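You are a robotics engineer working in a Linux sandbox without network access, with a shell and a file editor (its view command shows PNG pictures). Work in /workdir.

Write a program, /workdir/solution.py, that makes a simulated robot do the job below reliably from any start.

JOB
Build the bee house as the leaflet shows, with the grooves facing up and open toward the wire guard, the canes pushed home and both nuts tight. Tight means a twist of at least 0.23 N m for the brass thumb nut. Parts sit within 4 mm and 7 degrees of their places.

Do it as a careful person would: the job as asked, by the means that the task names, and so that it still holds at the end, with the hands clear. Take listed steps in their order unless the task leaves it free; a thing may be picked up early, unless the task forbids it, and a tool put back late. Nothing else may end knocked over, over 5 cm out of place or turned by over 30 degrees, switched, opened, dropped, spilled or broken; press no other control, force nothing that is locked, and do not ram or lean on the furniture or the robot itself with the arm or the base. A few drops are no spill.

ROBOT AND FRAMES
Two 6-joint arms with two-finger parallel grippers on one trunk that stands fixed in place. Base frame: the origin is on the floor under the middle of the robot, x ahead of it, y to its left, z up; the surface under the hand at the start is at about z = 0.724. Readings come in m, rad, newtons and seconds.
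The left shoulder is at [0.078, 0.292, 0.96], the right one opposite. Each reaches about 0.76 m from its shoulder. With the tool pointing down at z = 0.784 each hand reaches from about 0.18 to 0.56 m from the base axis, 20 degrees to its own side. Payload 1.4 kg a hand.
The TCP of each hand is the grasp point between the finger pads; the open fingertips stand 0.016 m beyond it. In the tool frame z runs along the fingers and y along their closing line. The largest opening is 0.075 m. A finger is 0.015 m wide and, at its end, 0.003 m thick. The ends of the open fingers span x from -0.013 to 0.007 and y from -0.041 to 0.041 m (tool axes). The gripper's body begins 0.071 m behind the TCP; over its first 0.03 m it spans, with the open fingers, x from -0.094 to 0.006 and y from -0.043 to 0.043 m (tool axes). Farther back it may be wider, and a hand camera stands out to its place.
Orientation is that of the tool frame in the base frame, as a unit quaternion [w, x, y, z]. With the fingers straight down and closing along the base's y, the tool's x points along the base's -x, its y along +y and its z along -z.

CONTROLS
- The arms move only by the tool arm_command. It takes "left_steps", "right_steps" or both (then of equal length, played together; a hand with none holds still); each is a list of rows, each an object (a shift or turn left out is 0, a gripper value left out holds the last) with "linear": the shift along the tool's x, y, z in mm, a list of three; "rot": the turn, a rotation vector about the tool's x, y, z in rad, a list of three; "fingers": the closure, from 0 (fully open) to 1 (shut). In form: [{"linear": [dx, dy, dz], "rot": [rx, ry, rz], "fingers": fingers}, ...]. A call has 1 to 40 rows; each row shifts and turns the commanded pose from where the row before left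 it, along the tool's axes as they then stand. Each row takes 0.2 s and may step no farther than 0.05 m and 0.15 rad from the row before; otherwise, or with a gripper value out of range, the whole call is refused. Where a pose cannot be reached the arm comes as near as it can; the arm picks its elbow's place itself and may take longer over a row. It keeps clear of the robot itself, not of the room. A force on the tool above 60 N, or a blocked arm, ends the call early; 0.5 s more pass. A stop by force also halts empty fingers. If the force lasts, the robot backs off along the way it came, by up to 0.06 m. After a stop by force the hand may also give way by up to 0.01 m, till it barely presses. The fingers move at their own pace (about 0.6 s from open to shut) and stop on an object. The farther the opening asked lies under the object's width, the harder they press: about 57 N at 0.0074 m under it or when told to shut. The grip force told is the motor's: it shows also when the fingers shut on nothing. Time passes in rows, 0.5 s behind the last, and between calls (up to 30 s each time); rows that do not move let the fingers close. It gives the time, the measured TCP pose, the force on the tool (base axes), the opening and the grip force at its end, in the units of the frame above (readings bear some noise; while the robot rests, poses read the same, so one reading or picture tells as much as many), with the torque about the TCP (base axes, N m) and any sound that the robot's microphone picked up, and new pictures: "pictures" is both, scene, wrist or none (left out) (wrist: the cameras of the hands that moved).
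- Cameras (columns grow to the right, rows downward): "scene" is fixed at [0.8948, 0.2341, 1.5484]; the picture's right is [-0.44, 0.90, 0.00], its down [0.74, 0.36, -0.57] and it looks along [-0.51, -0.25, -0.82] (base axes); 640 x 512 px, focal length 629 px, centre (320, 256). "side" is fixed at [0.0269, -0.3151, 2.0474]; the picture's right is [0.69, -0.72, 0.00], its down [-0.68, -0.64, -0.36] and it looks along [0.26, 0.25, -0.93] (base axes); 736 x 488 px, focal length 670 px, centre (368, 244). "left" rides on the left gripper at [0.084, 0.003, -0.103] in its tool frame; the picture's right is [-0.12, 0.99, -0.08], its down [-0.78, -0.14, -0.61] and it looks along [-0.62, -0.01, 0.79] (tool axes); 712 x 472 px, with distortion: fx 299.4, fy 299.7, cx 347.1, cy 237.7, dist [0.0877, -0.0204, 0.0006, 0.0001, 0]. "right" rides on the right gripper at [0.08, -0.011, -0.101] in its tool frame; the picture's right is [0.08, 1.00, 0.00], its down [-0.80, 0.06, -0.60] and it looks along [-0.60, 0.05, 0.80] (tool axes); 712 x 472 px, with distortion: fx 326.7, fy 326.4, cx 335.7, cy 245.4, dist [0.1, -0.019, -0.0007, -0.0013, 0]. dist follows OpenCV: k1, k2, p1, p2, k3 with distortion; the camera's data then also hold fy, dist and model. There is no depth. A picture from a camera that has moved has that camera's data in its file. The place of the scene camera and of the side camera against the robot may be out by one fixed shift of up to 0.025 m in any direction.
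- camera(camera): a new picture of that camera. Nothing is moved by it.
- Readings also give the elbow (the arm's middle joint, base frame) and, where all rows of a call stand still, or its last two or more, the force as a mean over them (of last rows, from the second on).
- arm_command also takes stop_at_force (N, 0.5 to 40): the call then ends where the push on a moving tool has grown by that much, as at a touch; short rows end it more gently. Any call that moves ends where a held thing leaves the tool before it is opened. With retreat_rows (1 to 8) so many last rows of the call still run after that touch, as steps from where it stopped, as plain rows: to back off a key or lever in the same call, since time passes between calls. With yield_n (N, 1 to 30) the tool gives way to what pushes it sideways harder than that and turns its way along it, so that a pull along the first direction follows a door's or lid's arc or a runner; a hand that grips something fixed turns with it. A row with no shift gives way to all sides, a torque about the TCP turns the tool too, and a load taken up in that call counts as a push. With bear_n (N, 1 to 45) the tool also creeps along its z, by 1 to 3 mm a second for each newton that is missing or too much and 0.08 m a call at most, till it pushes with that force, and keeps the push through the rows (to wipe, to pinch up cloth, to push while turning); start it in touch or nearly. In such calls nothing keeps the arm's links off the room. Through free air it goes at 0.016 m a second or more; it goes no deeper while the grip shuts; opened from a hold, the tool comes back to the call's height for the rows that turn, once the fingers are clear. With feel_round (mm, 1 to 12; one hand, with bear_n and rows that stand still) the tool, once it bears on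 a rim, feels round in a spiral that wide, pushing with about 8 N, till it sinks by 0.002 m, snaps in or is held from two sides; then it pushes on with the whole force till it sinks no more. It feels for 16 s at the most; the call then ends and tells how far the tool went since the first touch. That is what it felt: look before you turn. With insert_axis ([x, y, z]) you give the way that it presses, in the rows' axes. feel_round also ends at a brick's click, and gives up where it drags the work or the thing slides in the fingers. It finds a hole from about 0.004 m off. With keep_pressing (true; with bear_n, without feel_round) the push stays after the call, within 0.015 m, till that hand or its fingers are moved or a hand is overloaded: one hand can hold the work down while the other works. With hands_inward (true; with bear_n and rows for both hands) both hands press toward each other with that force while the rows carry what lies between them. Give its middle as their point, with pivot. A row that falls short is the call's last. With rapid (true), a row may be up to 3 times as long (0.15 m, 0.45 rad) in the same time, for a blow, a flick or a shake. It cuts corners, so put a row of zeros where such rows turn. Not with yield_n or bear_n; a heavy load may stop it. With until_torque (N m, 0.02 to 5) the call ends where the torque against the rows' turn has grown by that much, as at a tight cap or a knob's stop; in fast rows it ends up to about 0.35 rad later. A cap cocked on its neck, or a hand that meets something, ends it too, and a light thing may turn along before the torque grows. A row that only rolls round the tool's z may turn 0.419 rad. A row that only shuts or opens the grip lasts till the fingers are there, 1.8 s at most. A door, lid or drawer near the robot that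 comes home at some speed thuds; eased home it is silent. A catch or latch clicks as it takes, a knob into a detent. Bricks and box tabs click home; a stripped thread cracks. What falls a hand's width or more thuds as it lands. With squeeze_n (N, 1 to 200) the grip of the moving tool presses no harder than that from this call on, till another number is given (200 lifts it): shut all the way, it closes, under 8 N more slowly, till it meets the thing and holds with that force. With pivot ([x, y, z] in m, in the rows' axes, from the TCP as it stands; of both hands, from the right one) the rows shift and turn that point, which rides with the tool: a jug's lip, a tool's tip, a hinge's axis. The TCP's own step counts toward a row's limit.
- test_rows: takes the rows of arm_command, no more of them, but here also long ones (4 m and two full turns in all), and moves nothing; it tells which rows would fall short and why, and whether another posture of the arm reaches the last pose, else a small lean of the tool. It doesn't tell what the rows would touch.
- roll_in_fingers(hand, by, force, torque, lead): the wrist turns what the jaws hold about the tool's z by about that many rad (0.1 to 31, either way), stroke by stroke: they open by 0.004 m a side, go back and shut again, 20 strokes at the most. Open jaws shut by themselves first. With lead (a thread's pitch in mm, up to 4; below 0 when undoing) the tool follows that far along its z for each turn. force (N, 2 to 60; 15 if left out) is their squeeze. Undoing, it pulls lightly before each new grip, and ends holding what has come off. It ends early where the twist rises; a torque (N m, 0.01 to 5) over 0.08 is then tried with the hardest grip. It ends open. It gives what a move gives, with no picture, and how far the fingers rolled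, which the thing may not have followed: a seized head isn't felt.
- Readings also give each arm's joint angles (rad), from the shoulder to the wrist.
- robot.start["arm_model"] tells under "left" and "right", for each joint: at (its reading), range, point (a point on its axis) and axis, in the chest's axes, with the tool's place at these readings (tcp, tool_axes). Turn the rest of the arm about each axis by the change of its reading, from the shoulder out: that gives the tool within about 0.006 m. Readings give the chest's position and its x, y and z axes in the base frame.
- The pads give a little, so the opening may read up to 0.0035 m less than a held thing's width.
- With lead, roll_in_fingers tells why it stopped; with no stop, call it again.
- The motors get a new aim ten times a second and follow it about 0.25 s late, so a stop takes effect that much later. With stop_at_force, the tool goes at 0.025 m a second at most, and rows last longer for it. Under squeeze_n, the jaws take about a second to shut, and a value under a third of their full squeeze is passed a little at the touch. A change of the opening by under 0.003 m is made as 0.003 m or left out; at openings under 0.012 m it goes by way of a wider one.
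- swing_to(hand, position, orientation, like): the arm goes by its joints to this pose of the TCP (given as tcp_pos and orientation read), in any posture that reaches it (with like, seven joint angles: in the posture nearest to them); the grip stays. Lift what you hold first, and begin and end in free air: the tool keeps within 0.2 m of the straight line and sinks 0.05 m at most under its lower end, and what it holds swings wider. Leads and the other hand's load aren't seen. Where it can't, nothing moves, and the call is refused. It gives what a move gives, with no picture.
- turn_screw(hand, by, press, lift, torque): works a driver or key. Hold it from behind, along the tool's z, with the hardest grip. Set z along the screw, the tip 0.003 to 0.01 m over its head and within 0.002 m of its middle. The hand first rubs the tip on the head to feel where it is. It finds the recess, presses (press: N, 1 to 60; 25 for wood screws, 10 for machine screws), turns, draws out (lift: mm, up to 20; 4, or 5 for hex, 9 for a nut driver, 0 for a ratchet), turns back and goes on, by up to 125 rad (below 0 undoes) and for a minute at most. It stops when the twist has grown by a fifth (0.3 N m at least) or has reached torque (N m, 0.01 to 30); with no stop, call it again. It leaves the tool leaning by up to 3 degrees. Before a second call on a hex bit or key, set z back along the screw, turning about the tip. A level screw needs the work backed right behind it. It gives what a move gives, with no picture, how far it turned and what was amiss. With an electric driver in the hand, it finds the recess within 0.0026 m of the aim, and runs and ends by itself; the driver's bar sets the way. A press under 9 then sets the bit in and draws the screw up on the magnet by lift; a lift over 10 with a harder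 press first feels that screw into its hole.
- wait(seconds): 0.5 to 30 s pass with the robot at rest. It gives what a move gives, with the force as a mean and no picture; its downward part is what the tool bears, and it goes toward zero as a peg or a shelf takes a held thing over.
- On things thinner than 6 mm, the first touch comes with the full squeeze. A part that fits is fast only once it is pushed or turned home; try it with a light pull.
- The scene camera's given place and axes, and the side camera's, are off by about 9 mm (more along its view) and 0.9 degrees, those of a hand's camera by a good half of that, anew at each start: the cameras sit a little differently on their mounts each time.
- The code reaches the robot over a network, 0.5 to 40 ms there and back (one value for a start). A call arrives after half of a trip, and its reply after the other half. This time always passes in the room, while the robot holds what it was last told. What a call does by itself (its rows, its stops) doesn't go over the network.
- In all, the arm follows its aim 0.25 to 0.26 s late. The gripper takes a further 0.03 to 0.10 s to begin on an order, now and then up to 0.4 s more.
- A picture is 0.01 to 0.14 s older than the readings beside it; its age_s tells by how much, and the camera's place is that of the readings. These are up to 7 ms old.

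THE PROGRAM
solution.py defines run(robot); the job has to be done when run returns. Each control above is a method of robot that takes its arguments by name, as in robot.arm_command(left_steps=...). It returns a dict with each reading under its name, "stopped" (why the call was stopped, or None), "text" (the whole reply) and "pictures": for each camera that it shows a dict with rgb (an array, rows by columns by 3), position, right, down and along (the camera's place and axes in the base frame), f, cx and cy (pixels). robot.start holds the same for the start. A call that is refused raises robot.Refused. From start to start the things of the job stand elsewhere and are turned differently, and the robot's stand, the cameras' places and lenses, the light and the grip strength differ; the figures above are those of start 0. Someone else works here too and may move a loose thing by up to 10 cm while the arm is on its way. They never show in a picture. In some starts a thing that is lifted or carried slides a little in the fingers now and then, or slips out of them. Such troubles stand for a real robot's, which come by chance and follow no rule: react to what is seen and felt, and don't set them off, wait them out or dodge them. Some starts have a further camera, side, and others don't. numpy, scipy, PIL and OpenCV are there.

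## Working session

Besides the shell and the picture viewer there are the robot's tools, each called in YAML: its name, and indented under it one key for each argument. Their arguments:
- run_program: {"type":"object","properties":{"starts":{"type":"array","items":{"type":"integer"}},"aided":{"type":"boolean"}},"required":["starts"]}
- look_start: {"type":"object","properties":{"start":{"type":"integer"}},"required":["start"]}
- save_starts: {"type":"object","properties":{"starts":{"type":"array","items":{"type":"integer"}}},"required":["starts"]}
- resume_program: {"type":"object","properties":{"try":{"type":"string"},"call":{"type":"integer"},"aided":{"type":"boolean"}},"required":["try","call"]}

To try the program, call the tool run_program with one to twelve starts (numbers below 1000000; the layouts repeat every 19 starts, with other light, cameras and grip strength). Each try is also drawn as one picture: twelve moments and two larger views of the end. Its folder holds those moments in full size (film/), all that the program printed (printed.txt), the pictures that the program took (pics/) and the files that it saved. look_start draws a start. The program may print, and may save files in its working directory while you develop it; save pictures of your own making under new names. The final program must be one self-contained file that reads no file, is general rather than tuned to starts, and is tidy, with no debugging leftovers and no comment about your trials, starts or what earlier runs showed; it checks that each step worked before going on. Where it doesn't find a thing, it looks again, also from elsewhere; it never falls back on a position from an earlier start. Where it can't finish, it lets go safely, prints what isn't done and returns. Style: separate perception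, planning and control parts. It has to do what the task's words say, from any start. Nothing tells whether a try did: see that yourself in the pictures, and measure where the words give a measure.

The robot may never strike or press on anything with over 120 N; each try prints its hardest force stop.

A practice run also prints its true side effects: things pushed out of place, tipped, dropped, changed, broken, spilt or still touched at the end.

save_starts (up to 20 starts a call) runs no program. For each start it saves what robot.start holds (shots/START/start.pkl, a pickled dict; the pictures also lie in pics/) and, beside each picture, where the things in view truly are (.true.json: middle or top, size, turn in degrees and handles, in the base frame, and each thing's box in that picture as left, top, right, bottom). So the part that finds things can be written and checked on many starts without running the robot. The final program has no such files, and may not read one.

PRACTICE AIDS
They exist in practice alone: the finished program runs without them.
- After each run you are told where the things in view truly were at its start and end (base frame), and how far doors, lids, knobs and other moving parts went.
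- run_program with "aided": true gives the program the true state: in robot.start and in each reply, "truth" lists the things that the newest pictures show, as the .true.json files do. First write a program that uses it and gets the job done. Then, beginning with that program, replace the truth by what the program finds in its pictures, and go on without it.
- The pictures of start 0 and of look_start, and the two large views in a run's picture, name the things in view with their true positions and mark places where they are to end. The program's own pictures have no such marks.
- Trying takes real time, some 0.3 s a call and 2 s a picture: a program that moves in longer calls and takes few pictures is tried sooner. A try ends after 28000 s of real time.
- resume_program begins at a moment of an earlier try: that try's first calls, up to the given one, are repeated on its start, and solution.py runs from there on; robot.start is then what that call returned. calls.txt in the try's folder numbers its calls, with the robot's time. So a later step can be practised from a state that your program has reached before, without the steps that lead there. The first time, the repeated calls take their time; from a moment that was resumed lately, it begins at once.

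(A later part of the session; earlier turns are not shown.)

```bash
cd /workdir && cat src/40* src/60*
```

```text
# =============================================================================
# Perception: the things on the table
# =============================================================================

KIT = {FLOOR: 1, LOADED_RACK: 1, STAND: 1, ROOF: 1, PALE_TRAY: 3, BLOCK: 2, DARK_TRAY: 3, CANE: 4, NUT: 2}
PROOF = {PALE_TRAY: 0.6, DARK_TRAY: 0.55, BLOCK: 0.5, CANE: 0.55, STAND: 0.6}
LOOK_ALIKE = {PALE_TRAY: DARK_TRAY, DARK_TRAY: PALE_TRAY}
# How far a thing may be from where it is thought to be (mm and degrees, in its own frame).
IN_HAND, NUT_IN_HAND = (2.5, 1.2, 2, 0.7, 3, 1), (1.5, 1.5, 2, 0.1, 0.1, 0.1)
IN_SLOT, IN_SEAT = (0.7, 0.4, 0.5, 1.5, 0.4, 0.4), (0.5, 0.5, 0.5, 0.7, 0.7, 0.7)
ON_TABLE, ON_THREAD = (1.5, 1.5, 0.4, 0.2, 0.2, 1), (0.3, 0.3, 1.5, 0, 0, 0)
NUDGED, PUSHED, CAMERA_DRIFT = (3, 3, 0, 0, 0, 2), (8, 8, 0, 0, 0, 7), (3, 3, 3, 0.5, 0.5, 0.5)


def view_worth(part, view, hiders):
    """How much of a part a view shows, and how closely."""
    edges = visible_edges(part, view, hiders)
    return np.sum(edges["length"] * edges["weight"] * (200 / norm(edges["point"] - view.eye)) ** 1.5)


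def brightness(part, view):
    """How bright a part's middle line is against the whole picture."""
    line = transform(part.pose, np.outer(np.linspace(-0.9, 0.9, 21), X * part.shape.bounds[1, 0]))
    return np.median(sample(view.colours, view.project(line))[:, 0]) / np.median(view.colours[view.clear > 0, 0])


def bore_evidence(block, view, hiders):
    """How strongly a view tells that a block's bores are in its front end rather than in its back."""
    evidence = 0.0
    for end in (-1, 1):
        grid = [(51 * end, y + dy, BORE_Z + dz) for y in (-BORE_Y, 0, BORE_Y) for dy in (-2, 0, 2) for dz in (0, 2, 4)]
        points = transform(block.pose, grid)
        sight = view.eye - points[13]
        size = 12 * view.focal * end * dot(sight, block.pose[:3, 0]) / dot(sight, sight)
        if size > 4 and view.shows(points, hiders).all():
            left, middle, right = sample(view.colours, view.project(points))[:, 0].reshape(3, -1).mean(1) + 5
            evidence -= end * min(size - 3, 9) * np.clip((0.8 - max(left, right) / middle) / 0.12, -1, 1)
    return evidence


def mesh_evidence(wall, views, hiders):
    """How much fine detail the views show on a wall's faces."""
    details = [np.zeros(1)]
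    for view in views:
        side = np.sign(transform(inverse(wall.pose), view.eye)[1])
        points = transform(wall.pose, [(x, 4 * side, z) for x in range(-56, 57, 4) for z in range(30, 77, 3)])
        shown = view.shows(points, hiders) & (np.abs(unit(view.eye - points) @ wall.pose[:3, 1]) > 0.2)
        details.append(norm(sample(edge_field(view.colours), view.project(points))[shown, :2]))
    return np.concatenate(details).mean()


class Room:
    """The table's height, the parts on it and the obstacles round them."""

    LOW, HIGH = np.array([120.0, -680.0]), np.array([840.0, 560.0])

    def __init__(self, views):
        self.table, self.parts, self.sightings = 720.0, [], {}
        calibration = Calibration(views)
        for shape in (FLOOR, LOADED_RACK, STAND, ROOF, PALE_TRAY, BLOCK, DARK_TRAY):
            self.detect(shape, views, KIT[shape])
            self.table = np.median([part.pose[2, 3] for part in self.parts] or [self.table])
        lying = [part for part in self.parts if part.shape is not STAND]
        if len(lying) >= 3:
            calibration.level([(part.pose[:3, 3], self.sightings[part]) for part in lying])
            self.table = calibration.table
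        for part in self.parts:
            x, y, _, yaw = coordinates(part.pose)[:4]
            part.pose = pose(x, y, self.table, yaw)
            Fit([part], self.sightings[part], self.parts, {part: (3, 3, 1, 0.2, 0.2, 2)}, (3, 2, 1, 0.5))
        for shape in (CANE, NUT):
            self.detect(shape, views, KIT[shape])
        self.resolve(self.parts, views)
        if self.all(CANE):
            middle = np.mean([cane.middle for cane in self.all(CANE)], 0)
            self.parts.append(Part(CANE_RACK, pose(*middle[:2], self.table, coordinates(self.all(CANE)[0].pose)[3])))
        self.clutter = self.columns(calibration.points[np.bincount(calibration.point_of, calibration.misfit < 1) >= 3])

    def all(self, shape):
        return [part for part in self.parts if part.shape is shape]

    def loose(self, shape):
        return [part for part in self.all(shape) if part.parent not in self.all(FLOOR)]

    def family(self, part):
        return [other for other in self.parts if part in (other, other.parent)]

    def missing(self):
        """The shapes of which the kit has more than the room."""
        shapes = [LOADED_RACK if part.shape is WALL_RACK else part.shape for part in self.parts] + [STAND]
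        return [shape for shape, count in KIT.items() if shapes.count(shape) < count]

    def hiders(self, part):
        return face_planes(solids_of(self.parts, part))

    def resolve(self, parts, views):
        """Reads from the views what the outlines of newly found parts leave open."""
        for part in list(parts):
            if part.shape is BLOCK:
                self.orient(part, views)
            elif part.shape is LOADED_RACK:
                self.unload(part, views)

    def orient(self, block, views):
        """Turns a block's model round if the views so far show its bores at the other end."""
        block.direction_proof += sum(bore_evidence(block, view, self.hiders(block)) for view in views)
        if block.direction_proof < 0:
            block.local, block.direction_proof = block.local @ BLOCK.half_turn, -block.direction_proof

    def unload(self, rack, views):
        """Splits the loaded rack into the rack and its five walls."""
        rack.shape = WALL_RACK
        walls = [Part(shape, rack.pose @ shift(0, y, RACK_BOTTOM))
                 for y, shape in zip(RACK_SLOTS, itertools.cycle((SHORT_WALL, LONG_WALL)))]
        self.parts += walls
        for wall in walls:
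            wall.attach(rack)
        trace("mesh", np.array([mesh_evidence(wall, views, self.hiders(wall)) for wall in walls[1::2]]))
        max(walls[1::2], key=lambda wall: mesh_evidence(wall, views, self.hiders(wall))).shape = GUARD

    def columns(self, points):
        """Solids under the points that stand above the table and belong to no known part."""
        above = (points[:, 2] > self.table + 25) & (points[:, 2] < self.table + 400) & (points[:, 0] > 200)
        points = points[above & ~np.any([part.covers(points, 12) for part in self.parts], 0) & (points[:, 0] < 900)]
        points = points[(norm(points[:, None] - points) < 60).sum(1) >= 3]
        cells = np.round(points[:, :2] / [30, 120])
        groups = [points[(cells == cell).all(1)] for cell in np.unique(cells, axis=0)]
        return np.reshape([corners((*group.min(0)[:2] - (3, 30), self.table), group.max(0) + (40, 30, 10))
                           for group in groups], (-1, 8, 3))

    def detect(self, shape, views, count, low=LOW, high=HIGH):
        """Searches the views for so many more parts of a shape; they join the room."""
        height = self.table + (CANE_HEIGHT - 2 if shape is CANE else 0)
        known = [part for part in self.parts if part.shape is not CANE_RACK]
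        hiders, qualities, tries = face_planes(solids_of(known)), {}, 0
        for x, y, yaw, _ in EdgeMap(views, height + shape.level, low, high).search(shape):
            sure = [part for part, quality in qualities.items() if quality > 0.68]
            if len(sure) == count or tries > 2 * count + 3:
                break
            guess = Part(shape, pose(x, y, height, yaw))
            if not guess.overlaps(known + sure):
                best = sorted(views, key=lambda view: -view_worth(guess, view, hiders))[:5]
                quality, part = self.identify(guess, best)
                tries += 1
                if shape is CANE:
                    quality *= min(1.0, brightness(part, best[0]) / 1.15) ** 2
                if part.shape is shape and quality > PROOF.get(shape, 0.42):
                    qualities[part], self.sightings[part] = quality, best
        found = []
        for part in sorted(qualities, key=qualities.get, reverse=True):
            if len(found) < count and not part.overlaps(found):
                found.append(part)
        self.parts += found
        trace("detect", shape.name, len(found), np.array(sorted(qualities.values())[::-1]))
        return found

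    def identify(self, guess, views):
        """The best fit near a guess, also turned round or of the shape that looks alike, with its quality."""
        shapes = [guess.shape] + ([LOOK_ALIKE[guess.shape]] if guess.shape in LOOK_ALIKE else [])
        turns = [np.eye(4)] + [guess.shape.half_turn] * (guess.shape.symmetry == 1 and guess.shape not in (BLOCK, STAND))
        parts = [Part(shape, guess.pose @ turn) for shape in shapes for turn in turns]
        fits = [Fit([part], views, self.parts, {part: (5, 5, 4, 0.6, 0.6, 3)}, (5, 3, 2, 1, 0.5)) for part in parts]
        return max(((fit.quality(part), part) for fit, part in zip(fits, parts)), key=lambda pair: pair[0])

    def looseness(self, part):
        if part.parent in self.parts:
            return IN_SLOT if part.shape in WALLS else IN_SEAT
        if part.parent:
            return NUT_IN_HAND if part.shape is NUT else IN_HAND
        return ON_TABLE

    def observe(self, views, doubts):
        """Brings fresh views and the parts in them into agreement; some parts may be farther off, by their doubts."""
        held = [part for part in self.parts if part.parent in views]
        resting = [part for part in self.parts if part.parent in (None, *self.parts) and part.shape is not CANE_RACK]
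        shown = []
        for view in views:
            worth = {part: view_worth(part, view, self.hiders(part)) for part in resting}
            best = [part for part in sorted(worth, key=worth.get, reverse=True)[:7] if worth[part] > 25]
            if best:
                seek(view, best, [view], self.parts, (3.5, 3.5, 3.5, 0, 0, 0))
            shown += best
        doubts = {part: self.looseness(part) for part in held} | doubts
        for part, spreads in doubts.items():
            seek(part, [part] + [child for child in shown if child.parent is part], views, self.parts, spreads)
        parts = list(dict.fromkeys([*doubts, *shown]))
        parents = [part.parent for part in parts if part.parent in self.parts]
        spreads = {part: np.maximum(self.looseness(part), np.divide(doubts.get(part, 0), 2)) for part in parts + parents}
        fit = Fit(parts, views, self.parts, spreads | dict.fromkeys(views, CAMERA_DRIFT), (2.5, 1.5, 1, 0.5, 0.5))
        for block in self.loose(BLOCK):
            if block in parts and fit.quality(block) > 0.6:
                self.orient(block, views)
        return fit


# =============================================================================
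# Control: the hands
# =============================================================================

class Hand:
    """One arm with its gripper: turns paths of the true tool pose into rows, and keeps the readings."""

    FRICTION = np.array([0.003, 0.007, 0.002, 0.0005, 0.0035, 0.002])
    STIFFNESS = np.array([80.0, 80, 80, 10, 10, 10])

    def __init__(self, robot, side):
        self.robot, self.side = robot, side
        self.arm = Kinematics(side)
        self.held, self.drift = None, np.eye(4)
        self.lead, self.droop = np.zeros(6), np.zeros(6)
        self.read(robot.start)
        self.aim = self.reading
        self.arm.bracket = inverse(self.reading) @ camera_pose(robot.start["pictures"][side])
        self.view = View(robot.start["pictures"][side], self.arm, self.joints, self.width)

    def read(self, reply):
        side = self.side
        turn = Rotation.from_quat(reply[side + "_orientation"], scalar_first=True)
        self.reading = rigid(turn.as_matrix(), 1000 * np.array(reply[side + "_tcp_pos"]))
        self.joints = self.arm.nominal_joints(self.reading)
        self.width = 1000 * reply[side + "_width"]
        self.force, self.torque = np.array(reply[side + "_force"]), reply[side + "_wrist_torque"][2]
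        self.picture = (reply.get("pictures") or {}).get(side)
        self.stopped = reply.get("stopped")
        if self.stopped:
            self.aim = self.reading

    @property
    def pose(self):
        return self.drift @ self.arm.tool(self.joints)

    @property
    def load(self):
        return placed(self.held.local, self.held.shape.solids) if self.held else NO_SOLIDS

    @property
    def solids(self):
        return arm_solids(self.arm, self.joints, self.pose, self.width)

    def joints_for(self, tools):
        return self.arm.joints(inverse(self.drift) @ tools)

    def paced(self, joints, speed):
        """A path of joint angles cut into the steps of single rows, with a gentle start and end."""
        tools = self.arm.nominal_tool(joints)
        steps = untwist(inverse(tools[:-1]) @ tools[1:])
        distance = np.r_[0, np.cumsum(np.maximum(norm(steps[:, :3]), 330 * norm(steps[:, 3:])) + 1e-6)]
        clock = np.linspace(0, 1, int(7.5 * distance[-1] / speed) + 3)
        eased = distance[-1] * clock ** 2 * (3 - 2 * clock)
        return np.column_stack([np.interp(eased, distance, angles) for angles in joints.T])

    def pressing(self, joints, force):
        """The aims for the soft joints at which the fingertips push with a force."""
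        return joints + self.arm.torques(joints, force) / self.STIFFNESS

    def rows(self, path):
        """Rows along a path of joint angles, leading each joint by what its friction and the load hold back."""
        rows = []
        for before, after in itertools.pairwise(self.pressing(path, Z * (self.held.shape.weight if self.held else 0))):
            self.lead = np.clip(self.lead + 4 * (after - before), -self.FRICTION, self.FRICTION)
            target = self.arm.nominal_tool(after + self.lead + self.droop)
            step = untwist(inverse(self.aim) @ target)
            count = int(max(norm(step[:3]) / 49, norm(step[3:]) / 0.148)) + 1
            for aim in self.aim @ twist(np.outer(np.arange(1, count + 1) / count, step)):
                step = untwist(inverse(self.aim) @ aim)
                rows.append({"linear": step[:3].tolist(), "rot": step[3:].tolist()})
                self.aim = twist(untwist(aim))
        return rows

    def command(self, rows, picture=False, **options):
        for start in range(0, len(rows), 40):
            last = start + 40 >= len(rows)
            self.read(self.robot.arm_command(**{self.side + "_steps": rows[start:start + 40]},
                                             pictures="wrist" if picture and last else "none", **options))
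            if self.stopped:
                raise Setback(f"the {self.side} hand was {self.stopped}")

    def play(self, joints, speed=None, width=None, **options):
        """Moves along a path of joint angles; without a speed, each of its steps takes one row."""
        rows = self.rows(self.paced(joints, speed) if speed else joints) + [{"linear": [0, 0, 0]}]
        if width is not None:
            rows[0]["fingers"] = 1 - width / OPEN
        self.command(rows, **options)

    def fly(self, joints, width, **options):
        """Moves quickly through free air, and learns from where the joints come to rest."""
        self.drift = np.eye(4)
        self.play(joints, 220, width, **options)
        trace("    fly", self.side[0], self.held.shape.name[:6] if self.held else "-", 1000 * (self.joints - joints[-1]), 1000 * self.droop, self.lead / self.FRICTION)
        self.droop += 0.1 * np.clip(joints[-1] - self.joints, -0.006, 0.006)

    def glide(self, *tools, speed=80, force=(0, 0, 0), **options):
        """Moves the tool along straight lines through these poses, pushing on what it touches with a force."""
        way = np.concatenate([straight(*pair) for pair in itertools.pairwise([self.pose, *tools])])
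        self.play(np.r_[[self.joints], self.pressing(self.joints_for(way), force)], speed, **options)

    def set_width(self, width, **options):
        self.command([{"fingers": float(np.clip(1 - width / OPEN, 0, 1))}], **options)
```

```bash
cd /workdir && cat src/30*; cat dev/lib.py dev/rec.py sm tr ov mk
```

```text
# =============================================================================
# Perception: pictures, edge fitting and searching
# =============================================================================

def camera_pose(picture):
    axes = np.column_stack([picture["right"], picture["down"], picture["along"]])
    return rigid(Rotation.from_matrix(axes).as_matrix(), 1000 * np.asarray(picture["position"]))


def sample(image, pixels):
    pixels = pixels.astype(np.float32)
    flat = pixels.reshape(len(pixels), -1, 2)
    return cv2.remap(image, flat, None, cv2.INTER_LINEAR).reshape(pixels.shape[:-1] + image.shape[2:])


def blocked(planes, eye, points, margin):
    """Which points lie behind one of the solids with these face planes, grown by the margin."""
    if not len(points):
        return np.zeros(0, bool)
    hull = np.r_[[eye], corners(points.min(0), points.max(0))]
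    planes = planes[(planes[..., :3] @ hull.T + planes[..., 3:] < margin).any(2).all(1)]
    start = (planes[..., :3] @ eye + planes[..., 3] - margin)[..., None]
    end = planes[..., :3] @ points.T + planes[..., 3:] - margin
    with np.errstate(divide="ignore", invalid="ignore"):
        crossing = start / (start - end)
    enter = np.where(start > 0, np.where(end < 0, crossing, 2.0), 0.0).max(1)
    leave = np.where((start <= 0) & (end > 0), crossing, 1.0).min(1)
    return (enter < leave).any(0)


def edge_field(colours):
    """Edge direction (as a doubled angle) and brightness slope, both levelling off at strong edges, and hue."""
    scale = 1 / (cv2.blur(colours[..., 0], (3, 3)) + 40)[..., None]
    dx, dy = (cv2.Sobel(colours, -1, *order, scale=0.125) * scale for order in ((0, 1), (1, 0)))
    xx, xy, yy = (np.einsum("ijk,ijk->ij", a, b) for a, b in ((dx, dx), (dx, dy), (dy, dy)))
    energy = xx + yy + 0.045 ** 2
    return np.dstack([(xx - yy) / energy, 2 * xy / energy, dx[..., 0] / energy ** 0.5, dy[..., 0] / energy ** 0.5,
                      colours[..., 1:] * scale])


class View(Placed):
    """A picture of a wrist camera, with the pose of the camera and the gripper in front of it."""

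    def __init__(self, picture, arm, joints, width, other_arm=NO_SOLIDS):
        super().__init__(arm.tool(joints) @ arm.mount())
        self.rgb, self.arm, self.joints = np.asarray(picture["rgb"], np.uint8), arm, joints
        self.gripper, self.other_arm = face_planes(gripper_solids(width)), face_planes(other_arm)
        self.chest = face_planes(CHEST_SOLID[None])
        self.focal = picture["f"]
        self.matrix = np.array([[self.focal, 0, picture["cx"]], [0, picture.get("fy", self.focal), picture["cy"]],
                                [0, 0, 1.0]])
        self.distortion = np.array(picture.get("dist", np.zeros(5)), float)
        self.bracket = inverse(arm.nominal_tool(joints)) @ camera_pose(picture)

    @property
    def eye(self):
        return self.pose[:3, 3]

    @property
    def robot(self):
        """The face planes of those parts of the robot that may be in the picture."""
        return np.concatenate([self.gripper @ self.arm.mount() @ inverse(self.pose), self.other_arm, self.chest])

    def project(self, points):
        """Pixels of points; those that the camera cannot see land outside the picture."""
        local = transform(inverse(self.pose), points)
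        depth = np.maximum(local[..., 2], 1.0)
        x, y = local[..., 0] / depth, local[..., 1] / depth
        k1, k2, p1, p2, k3 = self.distortion
        square = x * x + y * y
        bounded = np.minimum(square, 2.5)
        radial = 1 + bounded * (k1 + bounded * (k2 + bounded * k3))
        bent = np.stack([x * radial + 2 * p1 * x * y + p2 * (square + 2 * x * x),
                         y * radial + 2 * p2 * x * y + p1 * (square + 2 * y * y)], -1)
        pixels = bent * np.diag(self.matrix)[:2] + self.matrix[:2, 2]
        return np.where(((local[..., 2] > 20) & (square < 2.5))[..., None], pixels, -100.0)

    def inside(self, pixels, border=3):
        return ((pixels > border) & (pixels < np.array(self.rgb.shape[1::-1]) - 1 - border)).all(-1)

    def shows(self, points, hiders):
        hidden = blocked(np.concatenate([self.robot, hiders]), self.eye, points, 0.7)
        return self.inside(self.project(points)) & ~hidden

    def rays(self, pixels):
        """Directions of pixels in the camera's frame, with a depth of one."""
        flat = cv2.undistortPointsIter(np.reshape(pixels, (-1, 1, 2)).astype(float), self.matrix, self.distortion,
                                       None, None, (cv2.TERM_CRITERIA_COUNT, 12, 0))
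        return np.column_stack([flat[:, 0], np.ones(len(flat))])

    @cached_property
    def colours(self):
        """Brightness and two colour differences, lightly smoothed."""
        mix = np.float32([[0.3, 0.5, 0.2], [0.9, -0.9, 0], [0.45, 0.45, -0.9]])
        return cv2.GaussianBlur(self.rgb.astype(np.float32) @ mix.T, (0, 0), 0.6)

    @cached_property
    def field(self):
        return cv2.GaussianBlur(edge_field(self.colours)[..., :4], (0, 0), 1.2)

    @cached_property
    def clear(self):
        """Mask of the pixels that the gripper leaves free."""
        mask = np.ones(self.rgb.shape[:2], np.uint8)
        rows, columns = np.mgrid[:mask.shape[0]:4, :mask.shape[1]:4]
        far = transform(self.pose, 1000 * self.rays(np.stack([columns, rows], -1)))
        free = ~blocked(self.robot, self.eye, far, 2.0)
        return cv2.resize(free.reshape(rows.shape).astype(np.uint8), mask.shape[::-1], interpolation=cv2.INTER_NEAREST)


def visible_edges(part, view, hiders):
    """The edge samples of a part that a view shows."""
    edges = part.edges
    sight = unit(view.eye - edges["point"])
    edges["point"] += edges["radius"][:, None] * unit(np.cross(edges["tangent"], sight))
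    facing = np.maximum(dot(edges["face"], sight), dot(edges["other"], sight))
    shown = (facing > np.where(edges["dark"].any(1), 0.17, 0.02)) | (edges["radius"] != 0)
    shown &= (np.abs(dot(edges["tangent"], sight)) < 0.985) & view.inside(view.project(edges["point"]))
    edges = edges[shown]
    for planes, margin in ((part.planes, -0.2), (view.robot, 0.7), (hiders, 0.7)):
        edges = edges[~blocked(planes, view.eye, edges["point"], margin)]
    return edges


def match_edges(edges, view, reach):
    """For each edge sample the picture's best edge within reach (px): its pixel, offset, trust and share."""
    pixels = view.project(edges["point"])
    along = (view.project(edges["point"] + 0.1 * edges["tangent"]) - pixels) * 10
    share = edges["weight"] * np.minimum(1.0, norm(along) * edges["length"] / 3)
    along = unit(along)
    across = along[:, ::-1] * [1, -1]
    polarity = np.sign(dot(view.project(edges["point"] + 0.1 * edges["dark"]) - pixels, across))
    offsets = np.arange(-reach - 1.5, reach + 1.6, 0.5)
    grid = pixels[:, None, None] + offsets[:, None, None] * across[:, None, None] \
        + np.array([-1.0, 0, 1])[:, None] * along[:, None, None]
    patch = sample(view.colours, grid)
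    profile = patch.mean(2)
    slope = (profile[:, 3:] - profile[:, :-3]) / 1.5
    drift = norm(patch[:, :, 2] - patch[:, :, 0]) / 2
    strength = norm(slope) * (slope[..., 0] * polarity[:, None] <= 0)
    offsets = (offsets[3:] + offsets[:-3])[1:-1] / 2
    before, peak, after = strength[:, :-2], strength[:, 1:-1], strength[:, 2:]
    contrast = np.maximum(peak - drift[:, 2:-3], 0) / (profile[:, 2:-3, 0] + 40)
    trust = (peak >= before) * (peak > after) * contrast ** 2 / (contrast ** 2 + 0.025 ** 2)
    best = np.arange(len(edges)), np.argmax(trust * contrast ** 0.3 * np.exp(-(offsets / reach) ** 2), 1)
    bend = np.minimum(before[best] - 2 * peak[best] + after[best], -1e-6)
    offset = offsets[best[1]] + np.clip(0.25 * (before[best] - after[best]) / bend, -0.25, 0.25)
    return pixels + offset[:, None] * across, offset, trust[best], share


def seek(item, parts, views, others, spreads):
    """Moves a part or a view to where the parts' edges agree best with the pictures, by a narrowing random search."""
    chance, scale = np.random.default_rng(0), np.r_[spreads[:3], np.radians(spreads[3:])]
    samples = []
    for view in views:
        edges = np.concatenate([visible_edges(part, view, face_planes(solids_of(others, part))) for part in parts])
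        share = np.cumsum(edges["weight"] * edges["length"] / norm(edges["point"] - view.eye) ** 2)
        if len(edges) > 5:
            samples.append((view, edges[np.searchsorted(share, (np.arange(160) + 0.5) / 160 * share[-1])]))
    best = np.zeros((1, 6))
    for count, width in ((900, 1.0), (25, 0.25), (15, 0.1)):
        steps = np.r_[best, (best + width * chance.normal(size=(count, *best.shape)) * (scale > 0)).reshape(-1, 6)]
        moves = item.pose @ twist(steps * scale * (-1 if item in views else 1)) @ inverse(item.pose)
        score = -0.004 * dot(steps, steps)
        for view, edges in samples:
            start = view.project(edges["point"])
            u, v = unit(view.project(edges["point"] + 0.1 * edges["tangent"]) - start).T
            dark = np.sign(dot(view.project(edges["point"] + 0.1 * edges["dark"]) - start, np.c_[-v, u]))
            plain = 1 - 0.6 * np.abs(dark)
            pattern = np.c_[plain * (u * u - v * v), -2 * plain * u * v, -0.8 * dark * u, 0.8 * dark * v]
            score += dot(sample(view.field, view.project(transform(moves, edges["point"]))), pattern).mean(1)
        best = steps[np.argsort(-score)[:16]]
    item.local = item.local @ twist(best[0] * scale)


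class Fit:
    """Moves parts, and cameras too, until the parts' edges lie on the edges in the pictures.

    `spreads` tells for each part or view that may move how far off it may be (mm and degrees, in
    its own frame); `others` are the parts that may hide them.
    """

    def __init__(self, parts, views, others, spreads, reaches=(4, 3, 2, 1, 0.5, 0.5)):
        self.parts, self.views, self.others = parts, views, others
        self.free = list(spreads)
        self.priors = [item.local for item in self.free]
        self.stiffness = np.concatenate([np.r_[s[:3], np.radians(s[3:])] for s in spreads.values()]) ** -2.0
        for reach in reaches:
            self.improve(reach)

    def block(self, item):
        index = self.free.index(item)
        return slice(6 * index, 6 * index + 6)

    def improve(self, reach):
        table = [np.zeros((0, len(self.stiffness) + 3))]
        self.seen = dict.fromkeys(self.parts, 0.0)
        self.found = dict.fromkeys(self.parts, 0.0)
        for part in self.parts:
            hiders = face_planes(solids_of(self.others, part))
            for view in self.views:
                edges = visible_edges(part, view, hiders)
                if not len(edges):
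                    continue
                sight = edges["point"] - view.eye
                span = np.clip(np.ceil(2 * reach * view.focal / np.median(norm(sight))) / 2, 1.5, 16)
                pixels, offset, trust, share = match_edges(edges, view, span)
                normal = unit(np.cross(rotate(view.pose, view.rays(pixels)), edges["tangent"]))
                normal *= (view.focal / dot(sight, view.pose[:3, 2]))[:, None]
                row = np.zeros((len(edges), len(self.stiffness)))
                for item, sign in ((part, 1), (part.parent, 1), (view, -1)):
                    if item in self.free:
                        back = inverse(item.pose)
                        local, lever = rotate(back, normal), transform(back, edges["point"])
                        row[:, self.block(item)] += sign * np.c_[local, np.cross(lever, local)]
                table.append(np.column_stack([row, dot(normal, sight), trust * share, np.full(len(row), span)]))
                self.seen[part] += share.sum()
                self.found[part] += np.sum(share * trust * np.exp(-(offset / 1.2) ** 4))
        table = np.concatenate(table)
        rows, (errors, weights, spans) = table[:, :-3], table[:, -3:].T
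        moved = np.concatenate([untwist(inverse(prior) @ item.local) for prior, item in zip(self.priors, self.free)])
        step = np.zeros(len(moved))
        for scale in np.outer([1.0, 0.6, 0.4, 0.35], spans):
            weighted = rows.T * (weights / (1 + ((errors + rows @ step) / scale) ** 2) ** 2 / np.maximum(scale, 0.8) ** 2)
            self.covariance = np.linalg.inv(weighted @ rows + np.diag(self.stiffness))
            step = -self.covariance @ (weighted @ errors + self.stiffness * moved)
        for item in self.free:
            item.local = item.local @ twist(step[self.block(item)])

    def quality(self, part, unseen=0.0):
        """The share of the visible edges of a part, and of what it carries, that the pictures confirm."""
        family = [other for other in self.parts if part in (other, other.parent)]
        return (sum(map(self.found.get, family)) + 5 * unseen) / (sum(map(self.seen.get, family)) + 5)


class EdgeMap:
    """The edges and colours of some views, drawn onto one level plane; shapes are searched for in it."""

    CELL, RIM = 1.5, 85

    def __init__(self, views, height, low, high):
        self.origin = np.asarray(low, float)
        self.size = np.ceil((np.asarray(high) - low) / self.CELL).astype(int)
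        xs, ys = (np.float32(start + self.CELL * np.arange(-self.RIM, count + self.RIM))
                  for start, count in zip(self.origin, self.size))
        plane = np.array([[0, self.CELL, xs[0]], [self.CELL, 0, ys[0]], [0, 0, height], [0, 0, 1]])
        total = np.zeros((len(xs), len(ys), 6), np.float32)
        weight = np.full(total.shape[:2], 0.1, np.float32)
        for view in views:
            pixels, _ = cv2.initUndistortRectifyMap(view.matrix, view.distortion, np.eye(3),
                                                    np.linalg.inv(inverse(view.pose)[:3] @ plane),
                                                    weight.shape[::-1], cv2.CV_32FC2)
            (x, y, z), (a, b, c) = view.eye.tolist(), view.pose[:3, 2].tolist()
            square = (xs[:, None] - x) ** 2 + (ys - y) ** 2 + float(height - z) ** 2
            depth = a * (xs[:, None] - x) + b * (ys - y) + c * float(height - z)
            usable = (3.5 * depth * np.abs(depth) > square) * sample(view.clear, pixels)
            share = np.clip(float(view.focal * (z - height)) / square, 0, 0.8) ** 2 * cv2.erode(usable, np.ones((5, 5)))
            total += share[..., None] * edge_field(sample(view.colours, pixels))
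            weight += share
        field = total / weight[..., None]
        angles = np.radians(np.arange(24, dtype=np.float32) * 15)
        plain = [field[..., 0] * np.cos(2 * a) + field[..., 1] * np.sin(2 * a) for a in angles[:12]]
        signed = [0.4 * plain[i % 12] - 0.8 * (field[..., 2] * np.cos(a) + field[..., 3] * np.sin(a))
                  for i, a in enumerate(angles)]
        self.layers = [np.round(60 * layer).astype(np.int16) for layer in plain + signed]
        self.hues = field[..., 4:] - cv2.blur(field[..., 4:], (150, 150))

    def search(self, shape):
        """The places (x, y, yaw, score) of a shape whose level lies in this plane, the likeliest first."""
        edges = shape.edges
        edges = edges[(np.abs(edges["point"][:, 2] - shape.level) < 1) & (np.abs(edges["tangent"][:, 2]) < 0.1)]
        share = np.cumsum(edges["weight"] * edges["length"])
        edges = edges[np.searchsorted(share, (np.arange(140) + 0.5) / 140 * share[-1])]
        signed = edges["dark"].any(1)
        across = np.where(signed[:, None], edges["dark"], np.cross(edges["tangent"], Z))
        facing = np.degrees(np.arctan2(across[:, 1], across[:, 0]))
        points = np.concatenate([edges["point"] + edges["radius"][:, None] * across, 0.92 * edges["point"][::3]])
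        tint = np.round(60 * np.clip(8 * self.hues @ np.float32(shape.hue), -1, 1)).astype(np.int16)
        yaws = np.arange(0, 360 / shape.symmetry, 170 / norm(points[:, :2]).max()) if shape.symmetry else [0.0]
        best, best_yaw = np.zeros(self.size, np.int16), np.zeros(self.size, np.float32)
        for yaw in yaws:
            cells = np.round(rotate(pose(yaw=yaw), points)[:, :2] / self.CELL).astype(int) + self.RIM
            sector = np.round((facing + yaw) / 15).astype(int)
            layers = [self.layers[index] for index in np.where(signed, 12 + sector % 24, sector % 12)]
            score = np.zeros(self.size, np.int16)
            for (i, j), layer in itertools.zip_longest(cells, layers, fillvalue=tint):
                score += layer[i:i + self.size[0], j:j + self.size[1]]
            best_yaw[score > best] = yaw
            np.maximum(best, score, out=best)
        peaks = np.argwhere((best == ndimage.maximum_filter(best, 9)) & (best > 1700))
        peaks = peaks[np.argsort(-best[tuple(peaks.T)])]
        return [(*(self.origin + self.CELL * peak), best_yaw[tuple(peak)], best[tuple(peak)] / 8400) for peak in peaks]
import glob,os,sys,pickle,json,time
for _f in sorted(glob.glob('/workdir/src/*.py')): exec(compile(open(_f).read(),_f,'exec'))
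import tools
VERBOSE=False
def trace(*a):
    if VERBOSE: print(*a)
np.set_printoptions(precision=2,suppress=True,linewidth=200)
def overlay(view,parts,others=None,scale=2,crop=True,match=False):
    im=cv2.resize(view.rgb[...,::-1],None,fx=scale,fy=scale,interpolation=cv2.INTER_CUBIC);allp=[]
    for p in parts:
        so=np.concatenate([np.zeros((0,8,3))]+[o.solids for o in (others if others is not None else parts) if o is not p])
        e=visible_edges(p,view,so)
        if not len(e): continue
        uv=(view.project(e['point'])+.5)*scale-.5;allp.append(uv)
        px,off,tr,sh=match_edges(e,view,1.5)
        for u,o,t in zip(uv,off,tr): cv2.circle(im,tuple(int(round(a*8)) for a in u),9,(255,0,0) if abs(o)<1 and t>.4 else (0,0,255),-1,cv2.LINE_AA,3)
    if crop and allp:
        a=np.concatenate(allp);lo=np.maximum(a.min(0)-40,0).astype(int);hi=(a.max(0)+40).astype(int);im=im[lo[1]:hi[1],lo[0]:hi[0]]
    return im[::-1,::-1].copy()
def pack(ims,width=1900,out='tmp/a.png'):
    rows=[[]];w=0
    for i in ims:
        if w+i.shape[1]>width and rows[-1]: rows.append([]);w=0
        rows[-1].append(i);w+=i.shape[1]+4
    M=np.zeros((sum(max(i.shape[0] for i in r)+4 for r in rows),max(sum(i.shape[1]+4 for i in r) for r in rows),3),np.uint8);y=0
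    for r in rows:
        x=0
        for i in r: M[y:y+i.shape[0],x:x+i.shape[1]]=i;x+=i.shape[1]+4
        y+=max(i.shape[0] for i in r)+4
    cv2.imwrite(out,M)
def truth(s):
    things={}
    for f in glob.glob(f'/workdir/shots/{s}/pics/*.true.json'):
        for t in json.load(open(f))['things']: things[(t['name'],tuple(t['centre']))]=t
    return list(things.values())
class FakeRobot:
    def __init__(s,start): s.start=start
def load_views(run,n=99):
    L=tools.rec(run);R=FakeRobot(L[0][2]);H={s:Hand(R,s) for s in ('left','right')};V=[]
    for name,kw,r in L[:n+1]:
        for s,h in H.items():
            if s+'_tcp_pos' in r: h.read(r)
            if s in (r.get('pictures') or {}): V.append(View(r['pictures'][s],h.arm,h.joints,h.width))
    return H,V
def srun(s): return ('013' if s<10 else '014')+f'_start{s}'
def survey_data(s,redo=False):
    H,V=load_views(srun(s));f=f'/workdir/tmp/cal{s}.pkl'
    if redo or not os.path.exists(f):
        C=Calibration(V);good=np.bincount(C.point_of,C.misfit<1)>=3
        pickle.dump(([(h.arm.errors,h.arm.bracket) for h in H.values()],[v.pose for v in V],C.table,C.points[good],np.bincount(C.view_of,C.misfit<1).astype(int),C.state),open(f,'wb'))
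    E,P,table,pts,cnt,state=pickle.load(open(f,'rb'))
    for h,e in zip(H.values(),E): h.arm.errors,h.arm.bracket=e
    for v,p in zip(V,P): v.pose=p
    return H,V,table,pts,cnt,state
def ortho(V,height,low=(100,-620),high=(800,560),cell=1.5):
    g=np.mgrid[high[0]:low[0]:-cell,high[1]:low[1]:-cell];P=np.dstack([*g,np.full(g.shape[1:],height)])
    tot=np.zeros(P.shape);W=np.zeros(P.shape[:2])
    for v in V:
        px=v.project(P);si=v.eye-P;w=(si[...,2]/dot(si,si)*300)**8*v.inside(px)*(sample(v.clear,px)>0)
        tot+=w[...,None]*sample(v.rgb,px);W+=w
    im=(tot/(W[...,None]+1e-12)).astype(np.uint8)[...,::-1].copy()
    return im,(lambda p:np.stack([(high[1]-np.asarray(p)[...,1])/cell,(high[0]-np.asarray(p)[...,0])/cell],-1))
def drawpart(im,to,p,txt='',col=(255,0,0)):
    b=p.shape.bounds;c=transform(p.pose,[[b[0,0],b[0,1],0],[b[1,0],b[0,1],0],[b[1,0]+10,0,0],[b[1,0],b[1,1],0],[b[0,0],b[1,1],0]])
    cv2.polylines(im,[(to(c)*8).astype(np.int32)],True,col,1,cv2.LINE_AA,3)
    if txt: cv2.putText(im,txt,tuple((to(p.pose[:3,3])-[16,0]).astype(int)),0,0.45,(0,0,0),3);cv2.putText(im,txt,tuple((to(p.pose[:3,3])-[16,0]).astype(int)),0,0.45,(255,255,255),1)
SHAPES={v.name:v for v in list(globals().values()) if isinstance(v,Shape)}
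def load_room(s):
    H,V=load_views(srun(s));E,P,table,parts,clutter=pickle.load(open(f'/workdir/tmp/room{s}.pkl','rb'))
    for h,e in zip(H.values(),E): h.arm.errors,h.arm.bracket=e
    for v,p in zip(V,P): v.pose=p
    R=Room.__new__(Room);R.table=table;R.parts=[Part(SHAPES[n],p) for n,p in parts];R.clutter=clutter;R.sightings={}
    return H,V,R
def drawroom(V,R,cell=2.0,txt=''):
    im,to=ortho(V,R.table+12,(120,-680),(860,580),cell)
    for p in R.parts: drawpart(im,to,p)
    for c in R.clutter: cv2.rectangle(im,tuple(to(c[0]).astype(int)),tuple(to(c[7]).astype(int)),(0,0,255),1)
    cv2.putText(im,str(txt),(5,25),0,0.9,(0,255,255),2)
    return im
def load_state(run,n=None):
    d=sorted(glob.glob(f'/workdir/runs/{run}*'))[-1]
    f=f'{d}/state{n}.pkl' if n is not None else max(glob.glob(d+'/state*.pkl'),key=lambda p:int(p.split('state')[1][:-4]))
    class U(pickle.Unpickler):
        def persistent_load(s,k): return SHAPES[k[1]] if k[0]=='shape' else None if k[0]=='robot' else np.broadcast_to(np.uint8(0),k[1]) if k[0]=='zeros' else globals()[k[1]]
    return U(open(f,'rb')).load()
def moves(run):
    """(side, aim joints, reached joints, last two aim steps, reply)"""
    L=tools.rec(run,False);out=[]
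    def T(r,s): return rigid(Rotation.from_quat(r[s+'_orientation'],scalar_first=True).as_matrix(),1000*np.array(r[s+'_tcp_pos']))
    for s in ('left','right'):
        K=Kinematics(s);aim=T(L[0][2],s);st=np.zeros(6)
        for i,(n,kw,r) in enumerate(L):
            if s+'_steps' not in kw: continue
            for row in kw[s+'_steps']:
                q0=K.nominal_joints(aim);aim=aim@twist(np.r_[row.get('linear',[0,0,0]),row.get('rot',[0,0,0])].astype(float));st=np.clip(st+(K.nominal_joints(aim)-q0)/.006,-1,1)
            if r['stopped']: aim=T(r,s);continue
            out.append((s,i,K.nominal_joints(aim),K.nominal_joints(T(r,s)),st,(T(r,s)-aim)[:3,3],r))
    return out
def view_at(run,n,b):
    d=os.path.basename(sorted(glob.glob(f'/workdir/runs/{run}*'))[-1]);L=tools.rec(d,False);P=L[n][2]['pictures'];side=[k for k in P if k in('left','right')][0];p=P[side];p['rgb']=cv2.imread(p['file'])[...,::-1].copy()
    h=b.hands[side=='right'];h.read([r for _,_,r in L[:n+1] if side+'_tcp_pos' in r][-1])
    return View(p,h.arm,h.joints,h.width)
def rectify(v,frame,xs,ys,res=0.2):
    g=np.mgrid[xs[1]:xs[0]:-res,ys[1]:ys[0]:-res];P=transform(frame,np.dstack([*g,0*g[0]]).reshape(-1,3)).reshape(*g.shape[1:],3)
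    im=cv2.remap(v.rgb[...,::-1].copy(),v.project(P).astype(np.float32),None,cv2.INTER_CUBIC)
    for x in range(int(np.ceil(xs[0]/10))*10,xs[1],10): r=int((xs[1]-x)/res);cv2.line(im,(0,r),(8,r),(0,0,255));cv2.putText(im,str(x),(10,r+4),0,.4,(0,0,255));im[r,::6]=(0,0,255)
    for y in range(int(np.ceil(ys[0]/10))*10,ys[1],10): r=int((ys[1]-y)/res);cv2.putText(im,str(y),(r-8,14),0,.4,(0,0,255));im[::6,min(r,im.shape[1]-1)]=(0,0,255)
    return im

import pickle as _pk, time as _tm, os as _os, traceback as _tb
np.set_printoptions(precision=2,suppress=True,linewidth=200)
_LOG=[]
def _fmt(a):
    if isinstance(a,np.ndarray): return '['+' '.join(f'{v:.1f}' if abs(v)>=1 else f'{v:.2f}' for v in a.ravel())+']'
    if isinstance(a,(float,np.floating)): return f'{a:.2f}'
    return str(a)
def trace(*a):
    with open('trace.txt','a') as f: f.write(f'{max(len(_LOG)-1,0)} '+' '.join(map(_fmt,a))+'\n')
def trace_look(b,hands,focus,fit):
    held=[h.held for h in hands if h.held]
    trace('    look',*[x for h in hands for x in (h.side[0],(h.pose-h.arm.tool(h.joints))[:3,3])],*[f"{'*' if p in focus or p in held else ''}{p.shape.name[:2]+p.shape.name[-2:]}:{fit.quality(p):.2f}/{fit.seen[p]:.0f}" for p in fit.parts[:5]])
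    for h in hands:
        v=h.view;im=cv2.resize(v.rgb[...,::-1],None,fx=2,fy=2,interpolation=cv2.INTER_CUBIC)
        for p in fit.parts:
            e=visible_edges(p,v,face_planes(solids_of(b.room.parts,p)))
            if not len(e): continue
            px,off,tr,sh=match_edges(e,v,1.5)
            for u,o,t in zip(v.project(e['point'])*2+.5,off,tr): cv2.circle(im,tuple(int(round(a*8)) for a in u),9,(255,0,0) if abs(o)<1 and t>.4 else (0,0,255),-1,cv2.LINE_AA,3)
        cv2.imwrite(f'o{len(_LOG)-1:04d}_{h.side[0]}.jpg',im[::-1,::-1],[cv2.IMWRITE_JPEG_QUALITY,85])
class Rec:
    def __init__(s,robot):
        s._r=robot;s.start=robot.start;s.Refused=robot.Refused;s.log=_LOG;s.log.append(('start',{},s.strip(robot.start)));s.spent=0
    def strip(s,r):
        if not isinstance(r,dict): return r
        r=dict(r);P={}
        for k,v in (r.get('pictures') or {}).items():
            P[k]={a:b for a,b in v.items() if a!='rgb'};P[k]['file']=f'k{len(s.log):04d}_{k}.jpg'
            cv2.imwrite(P[k]['file'],np.asarray(v['rgb'],np.uint8)[...,::-1],[cv2.IMWRITE_JPEG_QUALITY,96,cv2.IMWRITE_JPEG_SAMPLING_FACTOR,cv2.IMWRITE_JPEG_SAMPLING_FACTOR_444])
        r['pictures']=P
        return r
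    def __getattr__(s,name):
        f=getattr(s._r,name)
        def call(**kw):
            t=_tm.time();r=f(**kw);s.spent+=_tm.time()-t;s.log.append((name,kw,s.strip(r)));return r
        return call
    def dump(s): _pk.dump(s.log,open('rec.pkl','wb'))
class _P(_pk.Pickler):
    def persistent_id(s,o):
        if isinstance(o,Shape): return ('shape',o.name)
        if isinstance(o,Rec): return ('robot','')
        if isinstance(o,type) and globals().get(o.__name__) is o and o.__module__==Shape.__module__: return ('class',o.__name__)
        if isinstance(o,np.ndarray) and o.size>100000: return ('zeros',o.shape)
def save(b,name=None):
    with open(f'state{len(_LOG)-1}.pkl','wb') as f: _P(f).dump(b)
def load(path,robot):
    shapes={v.name:v for v in list(globals().values()) if isinstance(v,Shape)}
    class U(_pk.Unpickler):
        def persistent_load(s,k): return shapes[k[1]] if k[0]=='shape' else robot if k[0]=='robot' else np.broadcast_to(np.uint8(0),k[1]) if k[0]=='zeros' else globals()[k[1]]
    return U(open(path,'rb')).load()
def run(robot):
    robot=Rec(robot);t0=_tm.time()
    try: main(robot)
    except Exception: trace(_tb.format_exc(-2));print('CRASH')
    finally: robot.dump();print('real',round(_tm.time()-t0),'in calls',round(robot.spent),'calls',len(_LOG))
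#!/usr/bin/env python3
# compact summary of traces: sm RUNPREFIX
import sys,glob,re
for d in sorted(glob.glob(f'/workdir/runs/{sys.argv[1]}*')):
    out=[];L=open(d+'/trace.txt').read().split('\n');turns=0
    for i,l in enumerate(L):
        w=l.split()
        if len(w)<2: continue
        if w[1]=='PLAN':
            s=[k for k,x in enumerate(w) if x in('left','right')][0];c=float(w[s+1])
            out.append(f"| {w[0]}:{''.join(x[0] for x in w[2:s]).upper()}{w[s][0]}"+(f'({c:.0f})' if c>5 else ''))
        elif w[1]=='fed':
            if w[2]=='0': out.append('f1')
            else: out[-1]='f'+str(int(w[2])+1)
        elif w[1]=='pushed': out.append('P')
        elif w[1]=='stroke': out.append(f'| {w[0]}:drag')
        elif w[1]=='slide': out.append('slide')
        elif w[1]=='nut': turns+=1
        elif w[1]=='turned' and w[2]=='True' and 'turned' not in L[i+1]: out.append(f'{w[0]}:N{turns}={w[4]}');turns=0
        elif w[1]=='SETBACK': out.append('\n   !!'+l.replace('SETBACK ',''))
        elif w[1]=='Traceback': out.append('\n'+'\n'.join(L[i:]));break
    print(d.split('/')[-1],' '.join(out))
#!/bin/bash
cd /workdir; d=$(ls -d runs/${1}* | tail -1); cat $d/trace.txt
#!/bin/bash
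# ov RUN scale name...   (o0013_l, k0013_left ...)
cd /workdir; rm -f tmp/a.png; python3 - "$@" <<'P'
import sys,glob,cv2,numpy as np,tools
d=sorted(glob.glob(f'runs/{sys.argv[1]}*'))[-1];ims=[]
for n in sys.argv[3:]:
    n,*crop=n.split(':');im=cv2.imread(f'{d}/{n}.jpg')
    if n[0]=='k': im=cv2.resize(im[::-1,::-1] if 'scene' not in n else im,None,fx=2,fy=2,interpolation=cv2.INTER_CUBIC)
    if crop: x0,y0,x1,y1=map(int,crop);im=im[y0:y1,x0:x1]
    ims.append(im)
sc=float(sys.argv[2]);tools.montage(ims,min(len(ims),max(1,int(1900/(ims[0].shape[1]*sc)))),'tmp/a.png',sc)
P
#!/bin/bash
cd /workdir; if [ -z "$1" ]; then cat src/*.py | grep -v -E '^\s*(trace|trace_look|save)\(' > solution.py; else (cat src/*.py | sed 's/^def run(robot)/def main(robot)/'; cat dev/rec.py dev/$1.py) > solution.py; fi; python3 -m py_compile solution.py && wc -l solution.py
```

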